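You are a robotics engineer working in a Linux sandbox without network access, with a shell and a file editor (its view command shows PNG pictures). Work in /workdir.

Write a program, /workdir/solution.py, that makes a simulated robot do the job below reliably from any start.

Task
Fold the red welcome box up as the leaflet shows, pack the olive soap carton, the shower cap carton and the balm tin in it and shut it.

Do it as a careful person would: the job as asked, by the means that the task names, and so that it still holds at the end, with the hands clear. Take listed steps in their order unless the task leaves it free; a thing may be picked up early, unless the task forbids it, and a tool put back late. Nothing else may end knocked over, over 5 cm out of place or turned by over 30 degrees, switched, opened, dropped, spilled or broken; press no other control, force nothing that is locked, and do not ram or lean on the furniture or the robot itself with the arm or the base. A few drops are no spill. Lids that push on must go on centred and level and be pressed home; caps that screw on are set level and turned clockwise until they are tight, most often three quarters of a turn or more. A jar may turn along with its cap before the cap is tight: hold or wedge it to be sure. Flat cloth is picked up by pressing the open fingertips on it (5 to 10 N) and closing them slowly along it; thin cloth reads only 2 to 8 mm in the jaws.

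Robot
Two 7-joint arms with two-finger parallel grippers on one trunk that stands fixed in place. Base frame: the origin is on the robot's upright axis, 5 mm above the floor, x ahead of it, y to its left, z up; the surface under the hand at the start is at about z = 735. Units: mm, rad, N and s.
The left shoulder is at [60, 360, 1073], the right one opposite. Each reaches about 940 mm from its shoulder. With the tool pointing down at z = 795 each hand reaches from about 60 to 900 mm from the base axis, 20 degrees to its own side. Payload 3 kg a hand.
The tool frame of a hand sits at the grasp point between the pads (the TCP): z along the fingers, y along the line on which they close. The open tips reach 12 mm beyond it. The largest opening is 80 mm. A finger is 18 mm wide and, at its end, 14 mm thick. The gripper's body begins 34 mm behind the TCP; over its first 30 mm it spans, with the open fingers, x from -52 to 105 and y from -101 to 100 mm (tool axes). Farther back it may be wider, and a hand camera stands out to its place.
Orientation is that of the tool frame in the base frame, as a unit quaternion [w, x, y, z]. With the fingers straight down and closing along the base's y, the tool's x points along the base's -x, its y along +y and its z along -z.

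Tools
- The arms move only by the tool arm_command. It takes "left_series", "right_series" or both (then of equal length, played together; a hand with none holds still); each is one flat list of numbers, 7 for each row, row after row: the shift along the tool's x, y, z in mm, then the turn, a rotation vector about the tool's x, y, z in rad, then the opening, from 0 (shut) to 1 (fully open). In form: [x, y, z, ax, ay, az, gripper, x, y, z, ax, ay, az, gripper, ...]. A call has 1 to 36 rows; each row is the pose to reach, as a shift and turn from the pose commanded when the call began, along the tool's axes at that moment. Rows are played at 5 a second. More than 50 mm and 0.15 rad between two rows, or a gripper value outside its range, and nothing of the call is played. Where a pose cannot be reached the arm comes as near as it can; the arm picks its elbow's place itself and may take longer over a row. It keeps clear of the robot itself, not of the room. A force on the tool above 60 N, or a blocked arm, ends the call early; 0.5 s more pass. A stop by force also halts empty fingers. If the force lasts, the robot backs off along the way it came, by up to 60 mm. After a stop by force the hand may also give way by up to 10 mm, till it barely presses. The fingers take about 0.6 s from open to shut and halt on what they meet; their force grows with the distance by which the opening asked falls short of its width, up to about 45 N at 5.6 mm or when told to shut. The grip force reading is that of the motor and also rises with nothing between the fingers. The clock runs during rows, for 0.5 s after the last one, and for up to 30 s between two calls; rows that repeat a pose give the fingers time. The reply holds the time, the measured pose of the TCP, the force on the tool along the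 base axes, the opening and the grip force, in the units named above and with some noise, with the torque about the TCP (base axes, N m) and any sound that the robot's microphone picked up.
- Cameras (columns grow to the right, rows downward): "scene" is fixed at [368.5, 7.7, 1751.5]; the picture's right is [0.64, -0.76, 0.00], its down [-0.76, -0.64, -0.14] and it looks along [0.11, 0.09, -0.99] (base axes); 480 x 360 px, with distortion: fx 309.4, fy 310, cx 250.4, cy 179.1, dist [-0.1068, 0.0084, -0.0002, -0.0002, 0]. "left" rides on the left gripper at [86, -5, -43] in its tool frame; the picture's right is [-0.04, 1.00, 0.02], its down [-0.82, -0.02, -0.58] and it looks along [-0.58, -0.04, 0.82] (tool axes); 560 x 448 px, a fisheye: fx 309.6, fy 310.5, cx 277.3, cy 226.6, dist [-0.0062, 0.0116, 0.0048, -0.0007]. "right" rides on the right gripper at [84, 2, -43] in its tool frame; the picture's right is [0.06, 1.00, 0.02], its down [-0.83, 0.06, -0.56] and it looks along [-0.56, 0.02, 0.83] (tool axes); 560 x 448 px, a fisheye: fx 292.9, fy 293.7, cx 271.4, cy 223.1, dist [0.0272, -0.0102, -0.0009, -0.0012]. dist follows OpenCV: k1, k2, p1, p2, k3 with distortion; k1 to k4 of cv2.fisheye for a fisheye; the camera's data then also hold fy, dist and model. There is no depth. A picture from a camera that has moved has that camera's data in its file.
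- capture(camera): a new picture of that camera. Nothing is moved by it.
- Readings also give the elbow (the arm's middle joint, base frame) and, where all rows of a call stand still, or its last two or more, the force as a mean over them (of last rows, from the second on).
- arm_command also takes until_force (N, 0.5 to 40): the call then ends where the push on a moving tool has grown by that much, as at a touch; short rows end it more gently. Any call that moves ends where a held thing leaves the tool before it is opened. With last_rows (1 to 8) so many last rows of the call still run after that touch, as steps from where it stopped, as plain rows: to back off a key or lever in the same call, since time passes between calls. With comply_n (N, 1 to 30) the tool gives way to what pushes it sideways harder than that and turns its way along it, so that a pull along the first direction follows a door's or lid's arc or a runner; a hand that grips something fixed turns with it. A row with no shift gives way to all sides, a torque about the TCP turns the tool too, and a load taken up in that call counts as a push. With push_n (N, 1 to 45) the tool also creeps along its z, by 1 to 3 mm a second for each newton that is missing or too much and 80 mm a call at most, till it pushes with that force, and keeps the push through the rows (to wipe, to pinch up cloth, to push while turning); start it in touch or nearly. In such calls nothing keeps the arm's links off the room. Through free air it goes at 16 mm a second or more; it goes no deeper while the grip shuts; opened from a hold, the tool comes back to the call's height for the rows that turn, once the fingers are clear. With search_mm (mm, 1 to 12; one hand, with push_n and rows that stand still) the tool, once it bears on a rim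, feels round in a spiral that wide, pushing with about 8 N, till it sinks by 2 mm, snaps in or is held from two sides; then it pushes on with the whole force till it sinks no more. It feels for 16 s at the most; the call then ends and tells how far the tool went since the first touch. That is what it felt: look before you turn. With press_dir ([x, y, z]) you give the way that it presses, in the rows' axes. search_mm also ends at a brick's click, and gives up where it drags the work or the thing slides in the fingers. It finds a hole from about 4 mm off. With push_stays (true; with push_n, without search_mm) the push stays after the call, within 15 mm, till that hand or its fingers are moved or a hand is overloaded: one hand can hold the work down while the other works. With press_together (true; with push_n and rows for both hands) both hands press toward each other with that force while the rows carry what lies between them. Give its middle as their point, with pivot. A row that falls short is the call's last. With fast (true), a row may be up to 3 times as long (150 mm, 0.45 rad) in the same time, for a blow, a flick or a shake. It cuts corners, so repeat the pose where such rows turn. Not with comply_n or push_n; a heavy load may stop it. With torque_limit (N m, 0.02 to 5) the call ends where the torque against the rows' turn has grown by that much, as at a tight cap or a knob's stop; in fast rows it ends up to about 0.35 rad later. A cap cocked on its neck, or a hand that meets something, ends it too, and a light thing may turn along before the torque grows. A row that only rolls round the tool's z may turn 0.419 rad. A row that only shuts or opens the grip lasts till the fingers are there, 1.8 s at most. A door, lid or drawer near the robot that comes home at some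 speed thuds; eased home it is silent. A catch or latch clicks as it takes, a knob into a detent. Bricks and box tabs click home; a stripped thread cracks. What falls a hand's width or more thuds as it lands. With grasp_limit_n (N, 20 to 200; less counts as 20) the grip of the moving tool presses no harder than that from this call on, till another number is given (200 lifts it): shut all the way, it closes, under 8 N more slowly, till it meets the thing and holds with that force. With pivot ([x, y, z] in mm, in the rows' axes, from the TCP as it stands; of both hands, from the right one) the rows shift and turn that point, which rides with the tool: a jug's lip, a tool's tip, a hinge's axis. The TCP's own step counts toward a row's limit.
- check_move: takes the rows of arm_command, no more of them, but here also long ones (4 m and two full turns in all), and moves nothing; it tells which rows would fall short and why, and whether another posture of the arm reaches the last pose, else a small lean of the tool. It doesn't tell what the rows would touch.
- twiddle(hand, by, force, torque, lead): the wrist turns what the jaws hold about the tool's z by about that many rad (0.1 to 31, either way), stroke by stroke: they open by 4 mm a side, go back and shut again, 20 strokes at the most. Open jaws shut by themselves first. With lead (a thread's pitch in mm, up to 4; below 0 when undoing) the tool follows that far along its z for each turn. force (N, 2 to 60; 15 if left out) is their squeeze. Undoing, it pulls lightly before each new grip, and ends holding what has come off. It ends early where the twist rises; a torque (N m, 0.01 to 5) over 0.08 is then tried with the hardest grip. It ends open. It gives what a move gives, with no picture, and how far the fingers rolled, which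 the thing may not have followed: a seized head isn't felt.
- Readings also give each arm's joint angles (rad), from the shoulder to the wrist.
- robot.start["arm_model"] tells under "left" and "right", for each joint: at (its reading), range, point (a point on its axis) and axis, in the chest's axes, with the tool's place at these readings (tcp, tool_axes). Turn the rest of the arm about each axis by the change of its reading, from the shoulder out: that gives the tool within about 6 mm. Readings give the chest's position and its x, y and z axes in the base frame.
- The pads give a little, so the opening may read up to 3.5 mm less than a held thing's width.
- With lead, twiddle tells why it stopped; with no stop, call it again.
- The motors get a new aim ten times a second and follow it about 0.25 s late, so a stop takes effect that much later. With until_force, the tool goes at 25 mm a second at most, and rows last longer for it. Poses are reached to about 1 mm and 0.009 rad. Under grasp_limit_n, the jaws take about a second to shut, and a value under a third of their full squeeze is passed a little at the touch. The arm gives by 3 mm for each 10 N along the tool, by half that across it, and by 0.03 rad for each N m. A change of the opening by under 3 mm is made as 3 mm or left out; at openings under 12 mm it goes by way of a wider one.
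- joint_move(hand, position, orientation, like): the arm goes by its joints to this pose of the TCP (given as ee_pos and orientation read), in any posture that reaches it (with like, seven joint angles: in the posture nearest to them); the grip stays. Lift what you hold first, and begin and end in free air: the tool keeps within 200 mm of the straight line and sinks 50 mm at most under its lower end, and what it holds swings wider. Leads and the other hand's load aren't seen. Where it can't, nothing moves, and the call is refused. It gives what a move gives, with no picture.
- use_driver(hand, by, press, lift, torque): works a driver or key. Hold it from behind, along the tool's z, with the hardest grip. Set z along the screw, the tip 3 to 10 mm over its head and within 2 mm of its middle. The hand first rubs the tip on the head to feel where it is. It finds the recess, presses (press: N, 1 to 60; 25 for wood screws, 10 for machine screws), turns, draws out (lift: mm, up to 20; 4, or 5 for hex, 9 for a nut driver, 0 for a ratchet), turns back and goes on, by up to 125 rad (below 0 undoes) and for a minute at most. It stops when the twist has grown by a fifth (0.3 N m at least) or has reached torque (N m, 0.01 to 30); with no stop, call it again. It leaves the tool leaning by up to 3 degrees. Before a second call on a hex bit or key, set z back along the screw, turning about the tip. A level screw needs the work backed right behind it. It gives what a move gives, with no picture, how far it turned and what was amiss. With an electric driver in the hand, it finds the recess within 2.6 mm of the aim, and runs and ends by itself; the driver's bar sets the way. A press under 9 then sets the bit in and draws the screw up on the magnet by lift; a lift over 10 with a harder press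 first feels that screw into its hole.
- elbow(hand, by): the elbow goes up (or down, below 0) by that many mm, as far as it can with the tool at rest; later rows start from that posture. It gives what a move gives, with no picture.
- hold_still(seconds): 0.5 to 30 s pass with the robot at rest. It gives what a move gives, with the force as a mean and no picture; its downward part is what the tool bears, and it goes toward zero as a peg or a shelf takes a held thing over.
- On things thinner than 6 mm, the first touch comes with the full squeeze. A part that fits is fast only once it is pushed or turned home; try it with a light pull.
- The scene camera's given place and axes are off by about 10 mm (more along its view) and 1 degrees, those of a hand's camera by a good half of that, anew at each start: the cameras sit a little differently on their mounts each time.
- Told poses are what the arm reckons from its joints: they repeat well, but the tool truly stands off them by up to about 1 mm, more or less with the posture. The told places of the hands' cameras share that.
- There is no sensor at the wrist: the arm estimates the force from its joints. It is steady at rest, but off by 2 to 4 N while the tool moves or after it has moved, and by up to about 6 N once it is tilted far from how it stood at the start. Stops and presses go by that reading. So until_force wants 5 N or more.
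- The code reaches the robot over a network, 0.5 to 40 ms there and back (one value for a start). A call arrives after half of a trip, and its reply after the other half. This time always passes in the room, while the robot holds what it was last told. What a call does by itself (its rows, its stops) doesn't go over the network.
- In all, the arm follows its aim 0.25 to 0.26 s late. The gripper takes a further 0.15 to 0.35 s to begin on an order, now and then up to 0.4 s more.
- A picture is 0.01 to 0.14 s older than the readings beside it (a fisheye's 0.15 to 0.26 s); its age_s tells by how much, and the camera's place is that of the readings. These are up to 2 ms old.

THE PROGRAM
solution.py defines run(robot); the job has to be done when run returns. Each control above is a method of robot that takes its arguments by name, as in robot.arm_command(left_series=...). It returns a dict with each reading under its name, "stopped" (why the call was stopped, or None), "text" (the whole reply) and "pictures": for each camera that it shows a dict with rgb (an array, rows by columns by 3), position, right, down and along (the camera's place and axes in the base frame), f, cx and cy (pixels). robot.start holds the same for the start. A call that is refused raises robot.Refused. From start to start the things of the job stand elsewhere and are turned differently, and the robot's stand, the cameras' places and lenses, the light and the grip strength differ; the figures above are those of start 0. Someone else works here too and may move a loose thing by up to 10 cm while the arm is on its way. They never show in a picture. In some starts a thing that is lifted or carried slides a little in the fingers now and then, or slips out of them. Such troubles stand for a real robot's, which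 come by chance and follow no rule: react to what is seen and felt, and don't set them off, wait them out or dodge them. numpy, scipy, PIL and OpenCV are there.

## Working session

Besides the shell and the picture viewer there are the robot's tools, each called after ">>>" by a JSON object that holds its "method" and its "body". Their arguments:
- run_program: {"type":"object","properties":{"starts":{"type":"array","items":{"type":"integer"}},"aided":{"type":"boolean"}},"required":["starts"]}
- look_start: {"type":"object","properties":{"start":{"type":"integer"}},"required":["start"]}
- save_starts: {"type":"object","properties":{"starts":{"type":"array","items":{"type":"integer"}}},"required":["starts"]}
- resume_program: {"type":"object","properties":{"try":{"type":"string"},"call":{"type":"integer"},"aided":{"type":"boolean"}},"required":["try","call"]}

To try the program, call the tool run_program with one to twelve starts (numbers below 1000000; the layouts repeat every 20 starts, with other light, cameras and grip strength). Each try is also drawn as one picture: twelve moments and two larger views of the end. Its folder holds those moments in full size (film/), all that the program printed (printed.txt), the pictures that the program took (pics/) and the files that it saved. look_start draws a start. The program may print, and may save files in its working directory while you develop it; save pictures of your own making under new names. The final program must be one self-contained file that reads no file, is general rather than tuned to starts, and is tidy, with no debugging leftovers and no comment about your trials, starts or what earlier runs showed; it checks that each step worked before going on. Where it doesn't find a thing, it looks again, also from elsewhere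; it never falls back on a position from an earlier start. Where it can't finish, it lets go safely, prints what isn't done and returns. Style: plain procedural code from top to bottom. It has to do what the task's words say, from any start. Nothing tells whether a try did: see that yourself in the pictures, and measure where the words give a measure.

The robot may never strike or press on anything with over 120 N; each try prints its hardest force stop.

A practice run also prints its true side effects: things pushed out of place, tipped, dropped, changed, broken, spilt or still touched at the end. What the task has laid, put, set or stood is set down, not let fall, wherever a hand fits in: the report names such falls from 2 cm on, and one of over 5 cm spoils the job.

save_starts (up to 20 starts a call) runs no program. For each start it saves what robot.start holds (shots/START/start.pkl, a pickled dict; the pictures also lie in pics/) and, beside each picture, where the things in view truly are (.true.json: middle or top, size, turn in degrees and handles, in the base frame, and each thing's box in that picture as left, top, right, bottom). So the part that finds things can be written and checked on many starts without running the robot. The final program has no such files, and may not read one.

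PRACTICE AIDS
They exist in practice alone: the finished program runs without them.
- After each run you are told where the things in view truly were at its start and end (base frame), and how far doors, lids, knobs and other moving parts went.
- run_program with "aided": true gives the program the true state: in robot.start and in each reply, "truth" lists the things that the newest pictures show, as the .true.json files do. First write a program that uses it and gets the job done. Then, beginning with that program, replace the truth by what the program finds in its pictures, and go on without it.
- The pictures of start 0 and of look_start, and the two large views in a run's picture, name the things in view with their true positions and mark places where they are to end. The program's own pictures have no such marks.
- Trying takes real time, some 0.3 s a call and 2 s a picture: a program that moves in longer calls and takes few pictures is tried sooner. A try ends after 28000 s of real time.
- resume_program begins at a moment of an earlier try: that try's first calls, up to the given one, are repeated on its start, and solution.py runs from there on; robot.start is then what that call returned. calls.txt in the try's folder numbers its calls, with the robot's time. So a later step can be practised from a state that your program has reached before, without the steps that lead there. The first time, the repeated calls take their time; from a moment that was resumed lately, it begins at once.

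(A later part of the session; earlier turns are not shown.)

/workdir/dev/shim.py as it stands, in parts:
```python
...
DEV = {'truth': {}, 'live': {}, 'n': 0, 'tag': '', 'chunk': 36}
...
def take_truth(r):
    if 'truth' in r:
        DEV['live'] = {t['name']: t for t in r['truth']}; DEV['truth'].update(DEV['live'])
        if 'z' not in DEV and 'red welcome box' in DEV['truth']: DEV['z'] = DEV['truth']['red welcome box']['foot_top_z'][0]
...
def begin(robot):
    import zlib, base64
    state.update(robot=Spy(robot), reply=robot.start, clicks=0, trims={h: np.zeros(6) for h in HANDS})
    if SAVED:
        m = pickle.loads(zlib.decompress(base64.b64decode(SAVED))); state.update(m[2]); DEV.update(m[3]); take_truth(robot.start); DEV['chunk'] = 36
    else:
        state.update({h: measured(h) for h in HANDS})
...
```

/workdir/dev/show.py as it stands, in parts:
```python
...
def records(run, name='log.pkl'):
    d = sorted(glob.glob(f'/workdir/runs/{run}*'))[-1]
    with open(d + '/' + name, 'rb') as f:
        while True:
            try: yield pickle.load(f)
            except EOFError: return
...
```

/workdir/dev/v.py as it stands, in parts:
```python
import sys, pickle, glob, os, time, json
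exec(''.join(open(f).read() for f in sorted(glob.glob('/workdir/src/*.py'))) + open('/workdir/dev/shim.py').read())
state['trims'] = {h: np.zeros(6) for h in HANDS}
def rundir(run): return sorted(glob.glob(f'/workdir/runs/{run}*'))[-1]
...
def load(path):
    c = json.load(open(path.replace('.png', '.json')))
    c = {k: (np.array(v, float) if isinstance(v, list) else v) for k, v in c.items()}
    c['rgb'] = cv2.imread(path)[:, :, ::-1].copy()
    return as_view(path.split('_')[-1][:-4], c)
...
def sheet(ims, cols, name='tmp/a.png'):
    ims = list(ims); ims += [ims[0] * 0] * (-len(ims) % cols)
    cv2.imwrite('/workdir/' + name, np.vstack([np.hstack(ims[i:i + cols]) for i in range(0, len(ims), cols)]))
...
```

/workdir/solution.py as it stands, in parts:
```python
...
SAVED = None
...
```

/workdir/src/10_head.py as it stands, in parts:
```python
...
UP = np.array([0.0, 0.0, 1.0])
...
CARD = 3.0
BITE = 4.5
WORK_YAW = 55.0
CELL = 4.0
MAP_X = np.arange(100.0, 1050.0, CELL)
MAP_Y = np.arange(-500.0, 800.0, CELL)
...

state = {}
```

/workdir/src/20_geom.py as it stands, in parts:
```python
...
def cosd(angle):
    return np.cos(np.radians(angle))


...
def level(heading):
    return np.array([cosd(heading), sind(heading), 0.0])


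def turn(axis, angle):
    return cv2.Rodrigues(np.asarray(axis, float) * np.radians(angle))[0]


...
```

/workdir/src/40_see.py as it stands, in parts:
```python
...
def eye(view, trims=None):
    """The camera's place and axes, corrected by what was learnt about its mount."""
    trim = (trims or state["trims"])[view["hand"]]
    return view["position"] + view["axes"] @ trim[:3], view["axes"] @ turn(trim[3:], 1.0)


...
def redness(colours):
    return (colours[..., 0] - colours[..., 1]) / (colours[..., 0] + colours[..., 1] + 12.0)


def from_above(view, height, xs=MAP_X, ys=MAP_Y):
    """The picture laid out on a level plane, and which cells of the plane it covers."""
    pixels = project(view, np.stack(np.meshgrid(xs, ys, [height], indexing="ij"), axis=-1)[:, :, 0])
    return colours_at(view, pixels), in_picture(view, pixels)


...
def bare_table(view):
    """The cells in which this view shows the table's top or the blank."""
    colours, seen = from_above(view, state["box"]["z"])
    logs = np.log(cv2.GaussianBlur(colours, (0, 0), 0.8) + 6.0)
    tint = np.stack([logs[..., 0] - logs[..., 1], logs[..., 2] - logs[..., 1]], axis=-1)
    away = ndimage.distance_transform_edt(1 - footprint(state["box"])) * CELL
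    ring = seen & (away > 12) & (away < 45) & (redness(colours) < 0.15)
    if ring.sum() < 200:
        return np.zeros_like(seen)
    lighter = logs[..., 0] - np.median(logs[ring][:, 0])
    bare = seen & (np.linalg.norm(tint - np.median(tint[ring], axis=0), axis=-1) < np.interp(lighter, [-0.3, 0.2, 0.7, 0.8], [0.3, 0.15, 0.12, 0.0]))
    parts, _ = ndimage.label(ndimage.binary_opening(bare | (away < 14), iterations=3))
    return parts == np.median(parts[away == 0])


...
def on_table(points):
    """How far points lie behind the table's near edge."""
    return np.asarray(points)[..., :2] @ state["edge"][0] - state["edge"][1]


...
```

View /workdir/tmp/a.png

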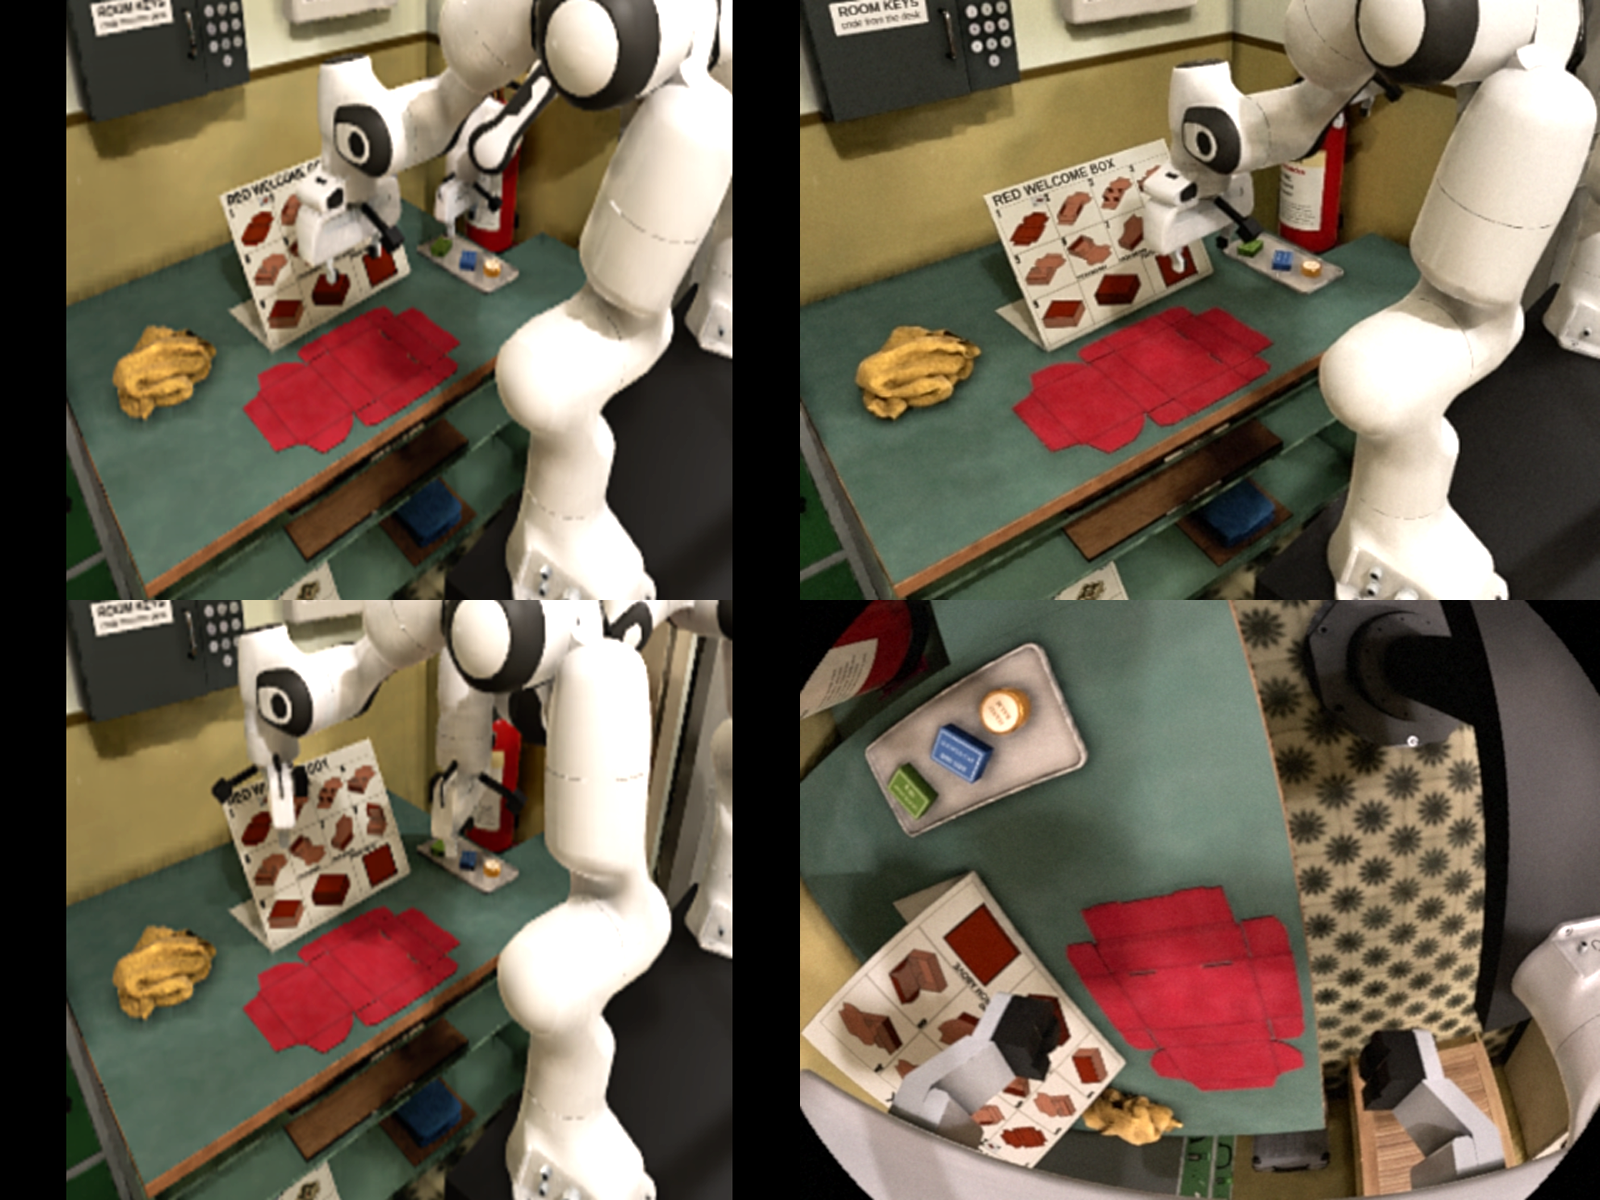

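```bash
cd /workdir && python3 - <<'E'
import cv2,numpy as np,sys,glob
sys.path.insert(0,'dev')
a=[cv2.imread(f'runs/037_start5/film/{n}.png')[0:220,280:500] for n in ('05_19s','07_26s','10_31s')]
a=[cv2.convertScaleAbs(cv2.resize(i,(560,560),interpolation=cv2.INTER_CUBIC),alpha=1.6) for i in a]
b=[cv2.convertScaleAbs(cv2.imread(p),alpha=1.6) for p in [sorted(glob.glob('runs/037_start5/pics/*right.png'))[k] for k in (0,1,-2)]]
cv2.imwrite('tmp/a.png',np.vstack([np.hstack(a),np.hstack(b)]))
import pickle
d=pickle.load(open('shots/5/start.pkl','rb')); print(d['right_ee_pos'],d['pictures']['scene']['position'])
E
```

```text
[606.5, -334.4, 1038.4] [-170.3  935.4 1501.1]
```

View /workdir/tmp/a.png

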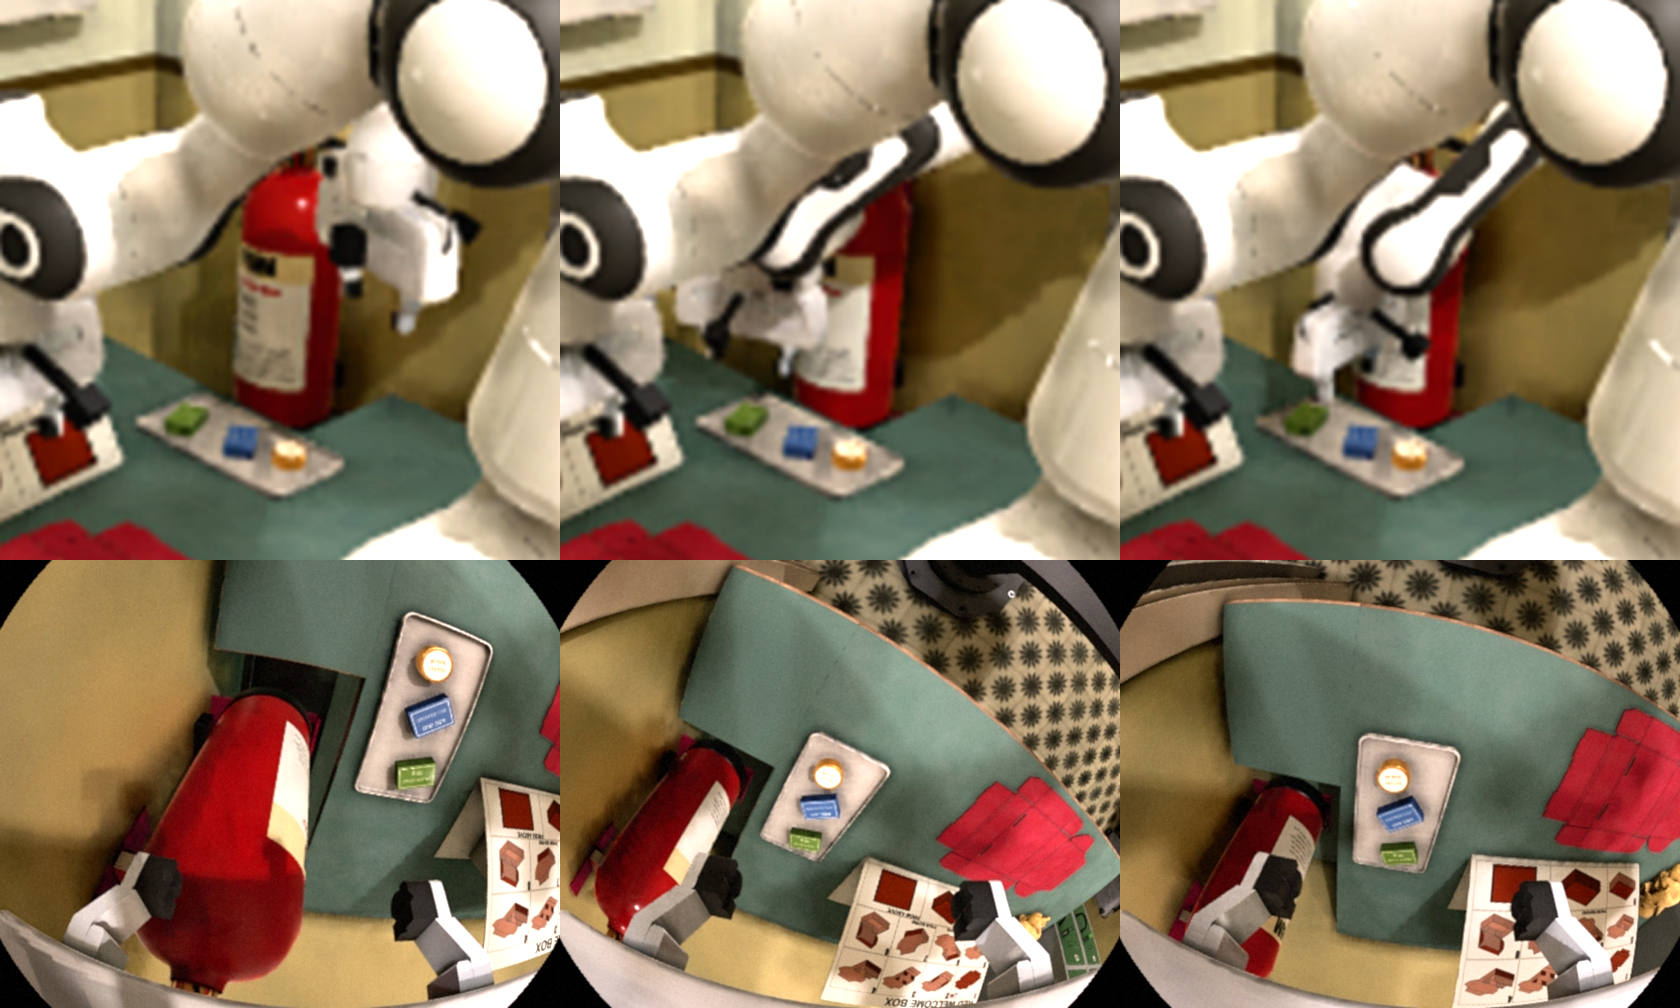

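```bash
cd /workdir && python3 - <<'E'
import sys; sys.path.insert(0,'dev')
from v import *
out=[]
for s in (5,3,4,6,0,1):
    m=[m for m in records(f'037_start{s}/','marks.pkl') if m[0]=='items'][0] if 0 else None
    d=f'/workdir/runs/037_start{s}'
    f=open(d+'/marks.pkl','rb'); pickle.load(f); m=pickle.load(f); state.update(m[2])
    v=load(sorted(glob.glob(d+'/pics/*right.png'))[4 if s==5 else -4]) if s!=5 else load(sorted(glob.glob(d+'/pics/*right.png'))[-2])
    xs=np.arange(900,150,-1.5); ys=np.arange(50,-750,-1.5)
    c,ok=from_above(v,state['box']['z'],xs,ys); im=cv2.convertScaleAbs(c[:,:,::-1],alpha=1.5)
    for x in range(200,900,100):
        for y in range(-700,50,100): cv2.circle(im,(int((50-y)/1.5),int((900-x)/1.5)),3 if (x==300 or y==-400) else 1,(255,255,255),-1)
    out.append(im)
sheet(out,3)
E
sed -i "s#glob.glob(f'/workdir/runs/{run}\*'))\[-1\]#glob.glob(f'/workdir/runs/{run}') or glob.glob(f'/workdir/runs/{run}*'))[-1]#" dev/v.py dev/show.py; grep -n "runs/" dev/v.py dev/show.py
```

```text
dev/v.py:4:def rundir(run): return sorted(glob.glob(f'/workdir/runs/{run}') or glob.glob(f'/workdir/runs/{run}*'))[-1]
dev/show.py:4:    d = sorted(glob.glob(f'/workdir/runs/{run}') or glob.glob(f'/workdir/runs/{run}*'))[-1]
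```

View /workdir/tmp/a.png

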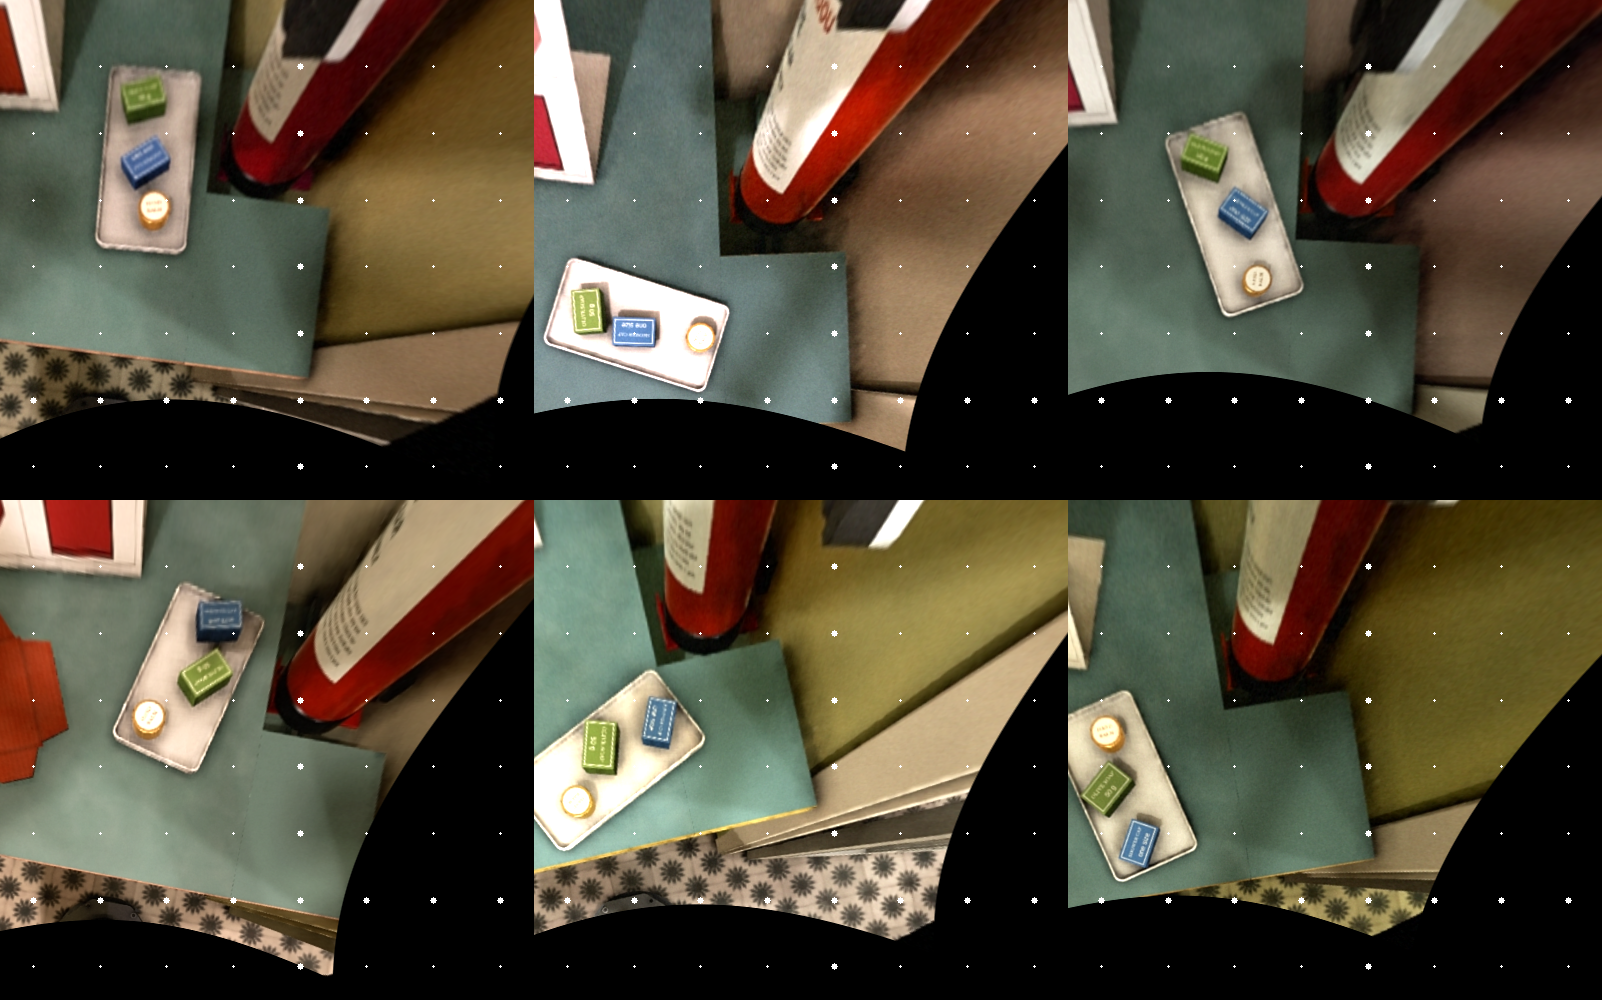

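```bash
cd /workdir && cat > dev/c2.py <<'E'
import sys; sys.path.insert(0,'dev')
from v import *
def tint_of(colours):
    logs = np.log(colours + 6.0)
    return logs[..., ::2] - logs[..., 1:2]
out=[]
for s in (0,1,2,3,4,6,7,8,15,16,17):
    run=f'037_start{s}'; m=[m for m in records(run,'marks.pkl') if m[0]=='items'][0]; state.update(m[2]); T=[]
    for k,p in enumerate(sorted(glob.glob(rundir(run)+'/pics/*right.png'))[-7:]):
        v=load(p); c,seen=from_above(v,state['box']['z']); t=tint_of(c)
        cells=np.stack(np.meshgrid(MAP_X,MAP_Y,indexing='ij'),-1)
        tb=seen&(state['room']>10)&(on_table(cells)>20)&(redness(c)<0)
        T.append(np.median(t[tb],0))
        if k==5 and s!=17:
            t=tint_of(cv2.GaussianBlur(v['rgb'],(0,0),1))-T[3]; a,b=t[...,0],t[...,1]
            im=v['rgb'][:,:,::-1].astype(np.uint8).copy(); o=im//3
            o[(b>0.14)&(a<0.12)]=(255,100,0); o[(b<-0.25)&(a<0.25)]=(0,255,0); o[(b<-0.25)&(a>0.3)&(a<0.8)]=(0,200,255)
            out+=[cv2.resize(i,None,fx=.7,fy=.7) for i in (im,o)]
    print(s,np.round(np.array(T).T*100).astype(int).tolist())
sheet(out,4)
E
python3 dev/c2.py
```

```text
0 [[-21, -21, -21, -21, -21, -20, -21], [-12, -13, -13, -13, -15, -13, -13]]
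1 [[-19, -20, -19, -20, -19, -17, -19], [-19, -20, -21, -21, -21, -20, -22]]
2 [[-19, -20, -20, -20, -17, -17, -17], [-23, -25, -24, -25, -25, -25, -26]]
3 [[-14, -14, -14, -14, -14, -14, -14], [-4, -4, -4, -5, -5, -5, -5]]
4 [[-15, -16, -16, -16, -14, -15, -15], [-13, -15, -14, -15, -14, -16, -15]]
6 [[-8, -9, -8, -8, -9, -8, -8], [-15, -16, -15, -16, -15, -16, -15]]
7 [[-6, -6, -6, -6, -5, -6, -5], [-29, -31, -30, -31, -29, -30, -32]]
8 [[-14, -15, -14, -15, -13, -13, -14], [-16, -17, -16, -16, -16, -17, -17]]
15 [[-16, -17, -17, -17, -18, -15, -18], [-13, -13, -13, -13, -12, -13, -13]]
16 [[-9, -9, -9, -9, -9, -9, -9], [-24, -25, -23, -25, -26, -24, -24]]
17 [[-26, -26, -26, -26, -24, -26, -24], [-12, -13, -13, -14, -13, -14, -12]]
```

View /workdir/tmp/a.png

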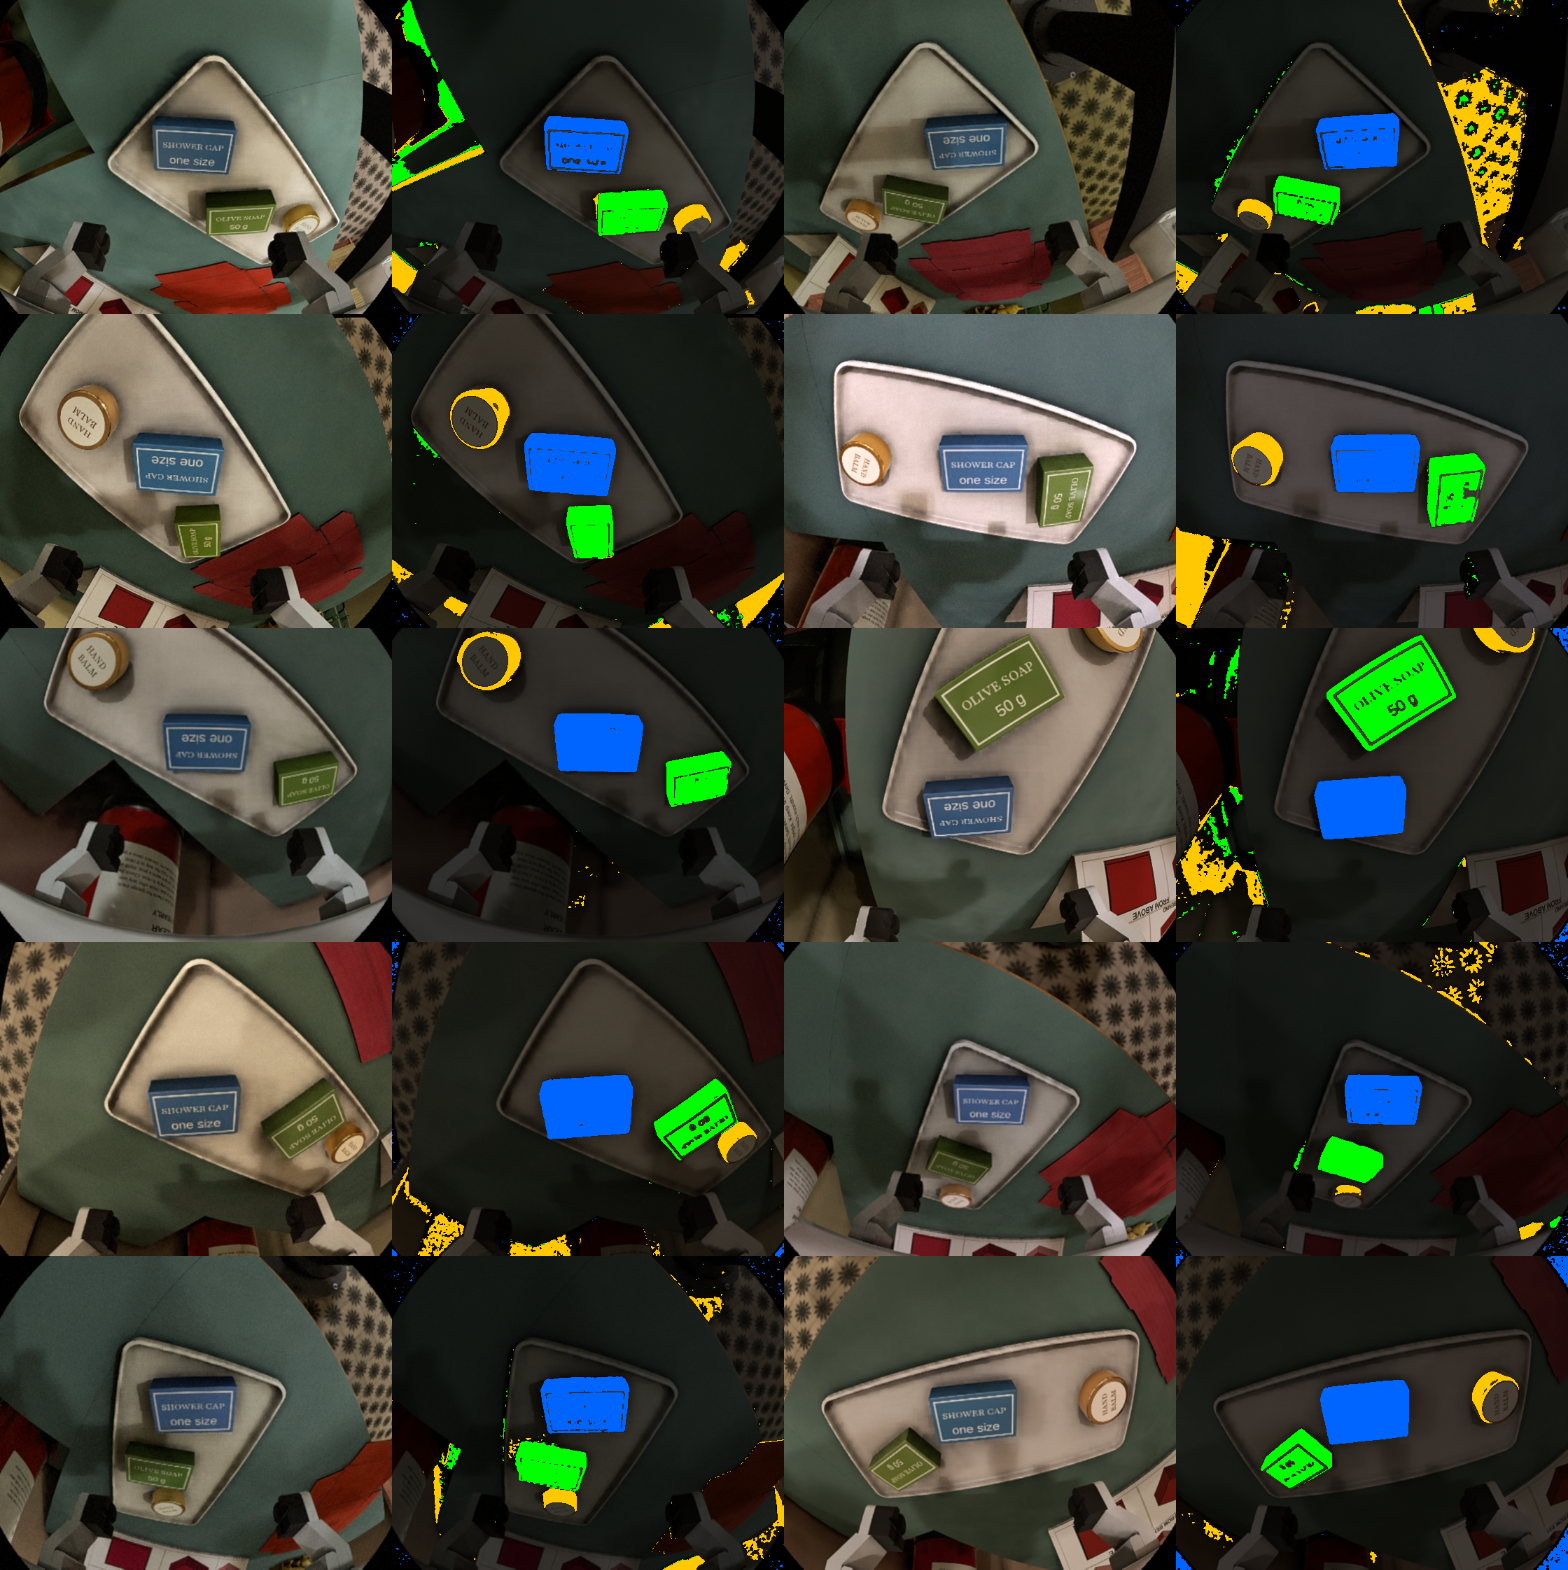

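```bash
cd /workdir && python3 - <<'E'
s=open('src/10_head.py').read()
s=s.replace("WORK_YAW = 55.0\n","")
s=s.replace("state = {}\n",'''# name: (usual size, least and greatest tint against the table's, place along u in the box)
ITEMS = {
    "olive soap carton": ((62, 42, 20), ((-0.4, -3.0), (0.27, -0.25)), 0),
    "shower cap carton": ((60, 40, 18), ((-1.5, 0.14), (0.15, 2.0)), -1),
    "balm tin": ((44, 44, 18), ((0.3, -3.0), (0.8, -0.22)), 1),
}

state = {}
''')
open('src/10_head.py','w').write(s)
s=open('src/40_see.py').read()
s=s.replace('''def from_above(''','''def tint_of(colours):
    """Red and blue against green, which light and shade hardly change."""
    logs = np.log(colours + 6.0)
    return logs[..., ::2] - logs[..., 1:2]


def from_above(''')
s=s.replace('''    logs = np.log(cv2.GaussianBlur(colours, (0, 0), 0.8) + 6.0)
    tint = np.stack([logs[..., 0] - logs[..., 1], logs[..., 2] - logs[..., 1]], axis=-1)
''','''    colours = cv2.GaussianBlur(colours, (0, 0), 0.8)
    tint, light = tint_of(colours), np.log(colours[..., 0] + 6.0)
''')
s=s.replace('''    lighter = logs[..., 0] - np.median(logs[ring][:, 0])
    bare = seen & (np.linalg.norm(tint - np.median(tint[ring], axis=0), axis=-1) < np.interp(lighter,''','''    usual = state["table tint"][view["hand"]] = np.median(tint[ring], axis=0)
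    bare = seen & (np.linalg.norm(tint - usual, axis=-1) < np.interp(light - np.median(light[ring]),''')
open('src/40_see.py','w').write(s)
s=open('dev/shim.py').read()
s=s.replace("    if SAVED:\n","    state['table tint'] = {}\n    if SAVED:\n")
open('dev/shim.py','w').write(s)
E
cat > src/70_pack.py <<'E'
# ---------------------------------------------------------------- packing

def fit_item(name, points, place):
    """Fit an item's solid to the points of its patch, which a camera at `place` casts on the plane that it lies on.

    Gives the item and how badly it fits.
    """
    ways = level_ways(36)
    reaches = (points @ ways.T).max(axis=0)

    def misses(values, usual):
        axes = np.abs(ways @ turn(UP, values[2])[:2, :2])
        foot = ways @ values[:2] + (values[3:5].mean() if name == "balm tin" else axes @ values[3:5]) / 2
        top = foot + (foot - ways @ place[:2]) * values[5] / (place[2] - values[5])
        miss = np.maximum(foot, top) - reaches
        if name == "balm tin":
            miss *= np.where((top > foot + 2) & (miss > 0), 0.1, 1.0)
        return np.append(np.arcsinh(miss), (values[3:] - usual) / (0.04 * usual))

    options = []
    for rarity, order in ((0, (0, 1, 2)), (5, (0, 2, 1)), (5, (1, 2, 0)))[:1 if name == "balm tin" else 3]:
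        usual = np.array(ITEMS[name][0], float)[list(order)]
        for yaw in (0, 45, 90, 135):
            fit = least_squares(misses, np.concatenate([points.mean(axis=0), [yaw], usual]), args=(usual,), max_nfev=25)
            options.append(({"place": fit.x[:2], "yaw": fit.x[2], "size": fit.x[3:]}, fit.cost + rarity))
    return min(options, key=lambda option: option[1])


def level_ways(count):
    return np.array([level(heading)[:2] for heading in np.arange(count) * 360 / count])


def find_items(view):
    """The toiletries that a view shows, by name."""
    place = eye(view)[0] - UP * (state["box"]["z"] + FLOOR)
    steps = np.arange(-1.6 * place[2], 1.6 * place[2])
    colours, seen = from_above(view, state["box"]["z"] + FLOOR, place[0] + steps, place[1] + steps)
    tint = tint_of(cv2.GaussianBlur(colours, (0, 0), 0.7)) - state["table tint"][view["hand"]]
    found = {}
    for name, (_, (least, greatest), _) in ITEMS.items():
        mask = (seen & np.all((tint > least) & (tint < greatest), axis=-1)).astype(np.uint8)
        cores = cv2.dilate(cv2.morphologyEx(mask, cv2.MORPH_OPEN, np.ones((2, 2))), np.ones((5, 5)))
        patches, _ = ndimage.label(cores)
        fits = []
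        for number, window in enumerate(ndimage.find_objects(patches), 1):
            if not 35 < max(side.stop - side.start for side in window) < 150:
                continue
            window = tuple(slice(max(0, side.start - 10), side.stop + 10) for side in window)
            patch = patches[window] == number
            inner = np.median(tint[window][patch & (mask[window] > 0)], axis=0)
            outer = np.median(tint[window][~patch], axis=0)
            share = (tint[window] - outer) @ (inner - outer) / np.sum((inner - outer) ** 2)
            cells = np.argwhere(patch & (mask[window] > 0) & (share > 0.5)) + [side.start for side in window]
            points = place[:2] + steps[cells]
            if len(points) > 100 and np.linalg.norm(inner - outer) > 0.2 and on_table(points.mean(axis=0)) > 0:
                fits.append(fit_item(name, points, place))
        DEV.setdefault('fits', {})[name] = fits
        if fits and min(fit[1] for fit in fits) < 25:
            found[name] = min(fits, key=lambda fit: fit[1])[0]
    return found


E
sed -i 's/^BITE = 4.5/FLOOR = 3.5\nBITE = 4.5/' src/10_head.py
cat > dev/c3.py <<'E'
import sys; sys.path.insert(0,'dev')
from v import *
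for s in (0,1,2,3,4,6,7,8,15,16,17):
    run=f'037_start{s}'; m=[m for m in records(run,'marks.pkl') if m[0]=='items'][0]; state.update(m[2]); state['table tint']={}
    for r in records(run): take_truth(r)
    P=sorted(glob.glob(rundir(run)+'/pics/*right.png')); bare_table(load(P[-5])); line=f'{s}:'; t0=time.time()
    for k,p in enumerate(P[-4:]):
        F=find_items(load(p))
        for j,n in enumerate(ITEMS):
            if k and k!=j+1: continue
            t=DEV['truth'][n]; c=sorted(round(f[1]) for f in DEV['fits'][n])
            if n not in F: line+=f' MISS{c}'; continue
            f=F[n]; line+=f" {np.linalg.norm(f['place']-t['centre'][:2]):.1f}"+(f"/{(f['yaw']-t['yaw']+90)%180-90:.0f}" if j<2 else '')+(str((f['size']-t['size']).round().astype(int).tolist()).replace(' ','') if k else '')+f"c{c}".replace(' ','')
        line+=' |'
    print(line, f'{time.time()-t0:.1f}s')
E
python3 dev/c3.py
```

```text
0: 0.5/-1c[7] 1.1/-2c[9] 1.4c[3,65,73,165] | 0.9/-0[-1,-2,-1]c[3] | 1.6/-1[-1,-2,0]c[4] | 1.2[-1,-1,-1]c[2,70] | 1.2s
1: 3.2/-1c[17,137,182] 1.8/2c[7] 1.8c[4,60,153] | 3.3/-0[-3,-2,0]c[2] | 2.5/1[-1,-2,-1]c[4] | 2.2[0,0,1]c[3] | 1.1s
2: 0.4/0c[13,159,193] 1.1/0c[5] 3.8c[4,42] | 1.0/-0[-1,0,-2]c[7] | 1.2/0[-1,-2,-1]c[3] | 0.8[0,0,-1]c[6] | 1.0s
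3: 1.0/-1c[10] 1.1/0c[5] 1.4c[3,73,99] | 1.0/-1[-2,-1,-3]c[5] | 1.2/-0[-2,-2,0]c[3] | 1.8[1,1,-1]c[5,64] | 1.0s
4: 0.7/-0c[23] 0.1/1c[10] 1.9c[13,105] | 1.3/2[-3,0,0]c[17] | 1.1/0[-2,-2,0]c[4] | 0.9[1,1,-1]c[5] | 0.8s
6: 1.8/1c[12,129,202] 3.1/-0c[12] 0.7c[3,57,58,59,111,157,171] | 0.9/-0[-3,-1,1]c[2,113] | 0.5/0[-1,-2,0]c[4] | 0.2[-2,-2,1]c[3] | 1.3s
7: MISS[29, 191] 1.6/1c[5,73] 1.4c[5,59,62] | 0.8/0[-3,-1,1]c[5] | 0.8/1[-1,-2,0]c[5] | 1.7[-1,-1,0]c[2] | 0.9s
8: 1.4/0c[13,119,133,192,230] 0.5/1c[7] MISS[33] | 0.6/0[-3,-2,-1]c[3] | 0.5/1[-1,-2,0]c[3] | MISS[43] | 1.1s
15: 1.2/-1c[13,208] 0.6/-0c[4] 3.4c[16,73] | 1.2/-1[-4,-1,1]c[4] | 0.3/0[-1,-2,0]c[4] | 2.7[0,0,-1]c[3,68] | 0.9s
16: MISS[27] 1.0/2c[12] 0.7c[18] | 1.3/-1[-4,-1,0]c[11] | 1.5/-0[-1,-2,0]c[4] | 0.8[-2,-2,1]c[4] | 0.8s
17: 2.2/-0c[15,161] 0.9/1c[9] 1.4c[13,112] | 2.1/1[-4,0,1]c[8] | 2.2/0[-1,-2,0]c[3] | 0.3[1,1,-1]c[4,56,66] | 1.0s
```

```bash
cd /workdir && cat > dev/c4.py <<'E'
import sys; sys.path.insert(0,'dev')
from v import *
out=[]
for s,k,j in eval(sys.argv[1]):
    run=f'037_start{s}'; m=[m for m in records(run,'marks.pkl') if m[0]=='items'][0]; state.update(m[2]); state['table tint']={}
    for r in records(run): take_truth(r)
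    P=sorted(glob.glob(rundir(run)+'/pics/*right.png')); bare_table(load(P[-5])); v=load(P[-4+k]); n=list(ITEMS)[j]; c=DEV['truth'][n]['centre']
    st=np.arange(-65,65); col,_=from_above(v,state['box']['z']+12,c[0]+st,c[1]+st); t=tint_of(cv2.GaussianBlur(col,(0,0),.7))-state['table tint']['right']
    lo,hi=ITEMS[n][1]; mk=np.all((t>lo)&(t<hi),-1)
    g=lambda x:cv2.applyColorMap(np.clip(x*255,0,255).astype(np.uint8),cv2.COLORMAP_TURBO)
    out+=[cv2.resize(i,None,fx=2,fy=2,interpolation=0) for i in (np.clip(col[:,:,::-1]*1.2,0,255).astype(np.uint8),g(t[...,0]),g(-t[...,1]),g(mk*0.5))]
sheet(out,4)
E
python3 dev/c4.py "[(8,0,2),(8,3,2),(7,0,0),(16,0,0),(4,1,0)]"
```

```text
(no output)
```

View /workdir/tmp/a.png

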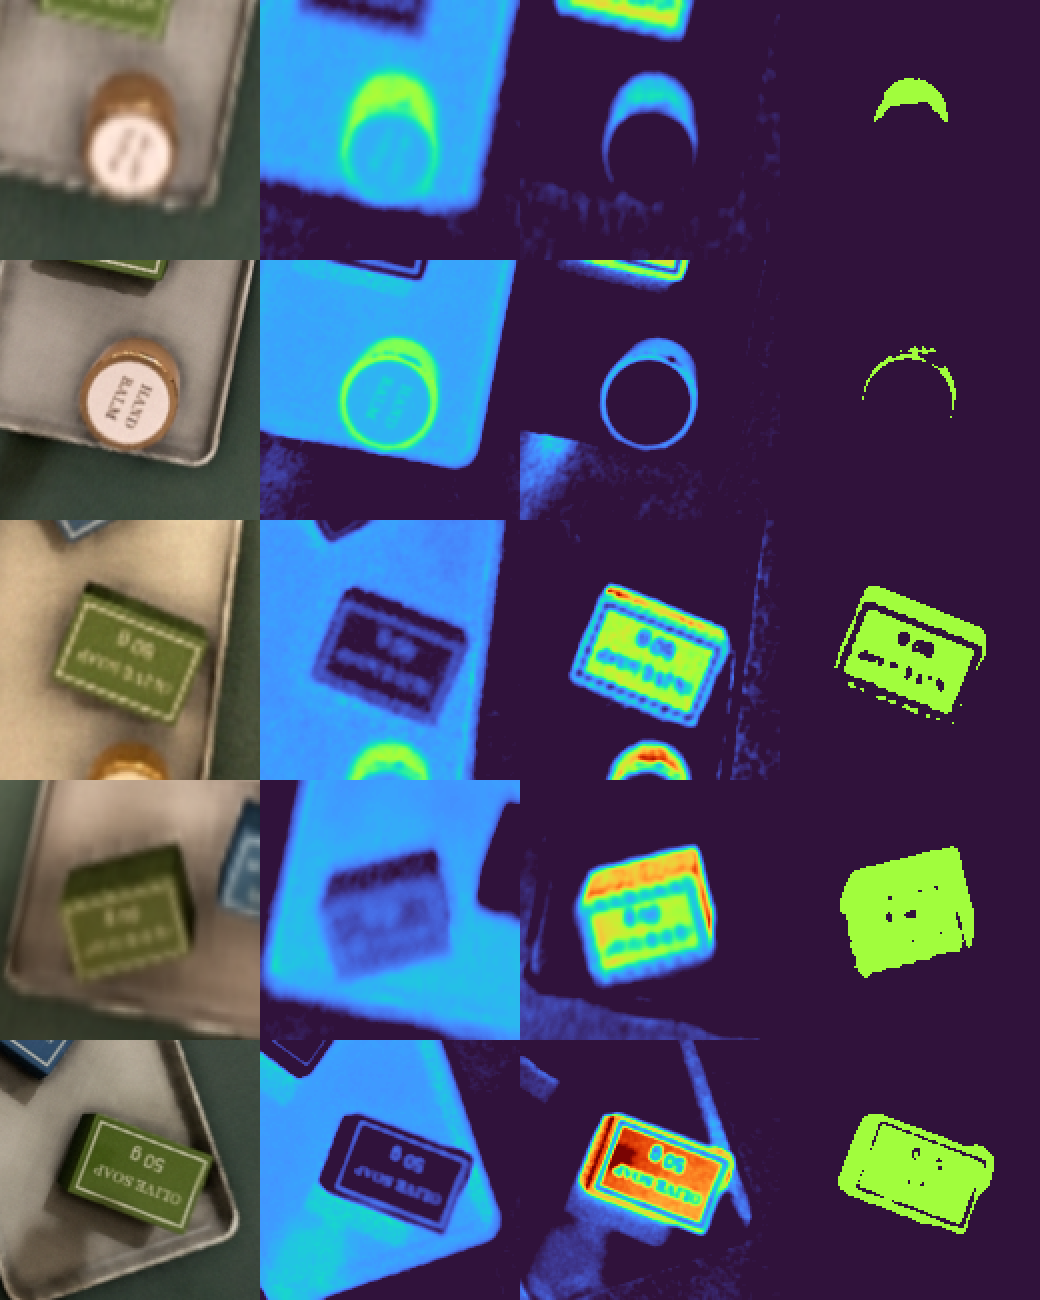

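```bash
cd /workdir && python3 - <<'E'
s=open('src/10_head.py').read()
a=s.index("# name: (usual size"); b=s.index("state = {}")
s=s[:a]+'''# name: (usual size, hue as an angle in the plane of tints, side of the box that it goes to)
ITEMS = {"olive soap carton": ((62, 42, 20), 243, 0), "shower cap carton": ((60, 40, 18), 125, -1), "balm tin": ((44, 44, 18), 305, 1)}
WHITE_AGAINST_TABLE = np.array([0.25, 0.0])

'''+s[b:]
open('src/10_head.py','w').write(s)
s=open('src/70_pack.py').read()
a=s.index("def level_ways"); 
s=s[:a]+'''def patches_of(mask):
    """The cells of each patch in a mask that is about as large as one of the toiletries."""
    mask = mask.astype(np.uint8)
    patches, _ = ndimage.label(cv2.dilate(cv2.morphologyEx(mask, cv2.MORPH_OPEN, np.ones((2, 2))), np.ones((7, 7))))
    found = []
    for number, (rows, columns) in enumerate(ndimage.find_objects(patches), 1):
        patch = (patches[rows, columns] == number) & (mask[rows, columns] > 0)
        if 38 < max(patch.shape) < 150 and patch.sum() > 150:
            found.append(np.argwhere(patch) + [rows.start, columns.start])
    return found


def find_items(view):
    """The toiletries that a view shows, by name."""
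    place = eye(view)[0] - UP * (state["box"]["z"] + FLOOR)
    steps = np.arange(-1.6 * place[2], 1.6 * place[2])
    colours, seen = from_above(view, state["box"]["z"] + FLOOR, place[0] + steps, place[1] + steps)
    tint = tint_of(cv2.GaussianBlur(colours, (0, 0), 0.7)) - state["table tint"][view["hand"]] - WHITE_AGAINST_TABLE
    found = {}
    for name, (_, hue, _) in ITEMS.items():
        strength = tint @ level(hue)[:2]
        alike = seen & (tint[..., 0] < 0.55) & (strength > cosd(33) * np.linalg.norm(tint, axis=-1))
        patches = [place[:2] + steps[cells] for least in (0.14, 0.22, 0.32) for cells in patches_of(alike & (strength > least))]
        fits = [fit_item(name, points, place) for points in patches if on_table(points.mean(axis=0)) > 0]
        DEV.setdefault('fits', {})[name] = fits
        item, misfit = min(fits, key=lambda fit: fit[1], default=(None, np.inf))
        if misfit < 28:
            found[name] = item
    return found


'''
s=s.replace("ways = level_ways(36)","ways = np.array([level(heading)[:2] for heading in range(0, 360, 10)])")
open('src/70_pack.py','w').write(s)
s=open('dev/c3.py').read()
s=s.replace("c=sorted(round(f[1]) for f in DEV['fits'][n])","c=[min([round(f[1]) for f in DEV['fits'][n] if (np.linalg.norm(f[0]['place']-t['centre'][:2])<15)==w]+[999]) for w in (1,0)]; c=c[:1] if c[1]>80 else c")
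open('dev/c3.py','w').write(s)
E
python3 dev/c3.py
```

```text
0: 0.5/-1c[5,59] 0.6/-2c[8] 1.3c[2,33] | 1.0/-0[-1,-1,-1]c[2] | 1.6/-1[-1,-2,0]c[4] | 1.1[-1,-1,-1]c[1,58] | 4.3s
1: 2.9/-1c[13,73] 1.8/1c[4] 1.8c[3,38] | 3.2/-0[-3,-2,0]c[2] | 2.5/1[0,-2,0]c[3] | 2.3[0,0,1]c[3,27] | 4.7s
2: 0.6/1c[10,33] 0.9/-0c[4] 2.2c[2,41] | 1.1/0[0,1,-2]c[8] | 1.3/0[0,-1,0]c[2] | 1.3[1,1,-1]c[2] | 3.2s
3: 1.0/-1c[8] 1.2/1c[3] 1.1c[1,45] | 0.8/-1[-1,0,-2]c[3] | 1.3/0[-1,-2,0]c[2] | 1.6[1,1,-1]c[3,60] | 3.2s
4: 1.3/-1c[9,39] 0.5/1c[7,56] 1.5c[4,47] | 1.2/3[-3,0,0]c[13] | 1.0/1[0,-1,0]c[2] | 0.4[1,1,-1]c[3,34] | 3.4s
6: 1.7/1c[9,48] 3.2/1c[8] 0.5c[4,55] | 0.9/0[-3,-2,1]c[2] | 0.9/-0[1,0,0]c[2] | 0.2[-2,-2,1]c[3] | 3.9s
7: 0.1/0c[9,66] 1.6/1c[4,50] 1.3c[3,37] | 0.8/0[-3,0,1]c[3,60] | 0.7/1[0,-1,0]c[3] | 1.5[0,0,0]c[2] | 4.0s
8: 1.6/0c[8,36] 0.7/0c[5] 1.9c[11,59] | 0.6/1[-2,-2,-1]c[4] | 0.4/-0[0,0,0]c[3] | 0.6[-3,-3,1]c[3] | 3.2s
15: 1.6/-1c[10,73] 0.6/-0c[4] 2.9c[4,31] | 1.0/-1[-4,-1,1]c[4] | 0.3/1[0,-2,0]c[3] | 2.2[1,1,-1]c[2,55] | 3.8s
16: 1.4/-0c[18] 1.0/2c[8,40] 0.8c[7] | 1.2/-0[-3,0,0]c[9] | 1.5/1[0,-2,0]c[3] | 1.5[-2,-2,1]c[2] | 2.7s
17: 1.7/-0c[6,49] 0.8/1c[5] 1.2c[3,42] | 2.0/0[-3,0,1]c[6] | 2.2/0[-1,-2,0]c[3] | 0.2[2,2,-1]c[2,45] | 3.9s
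```

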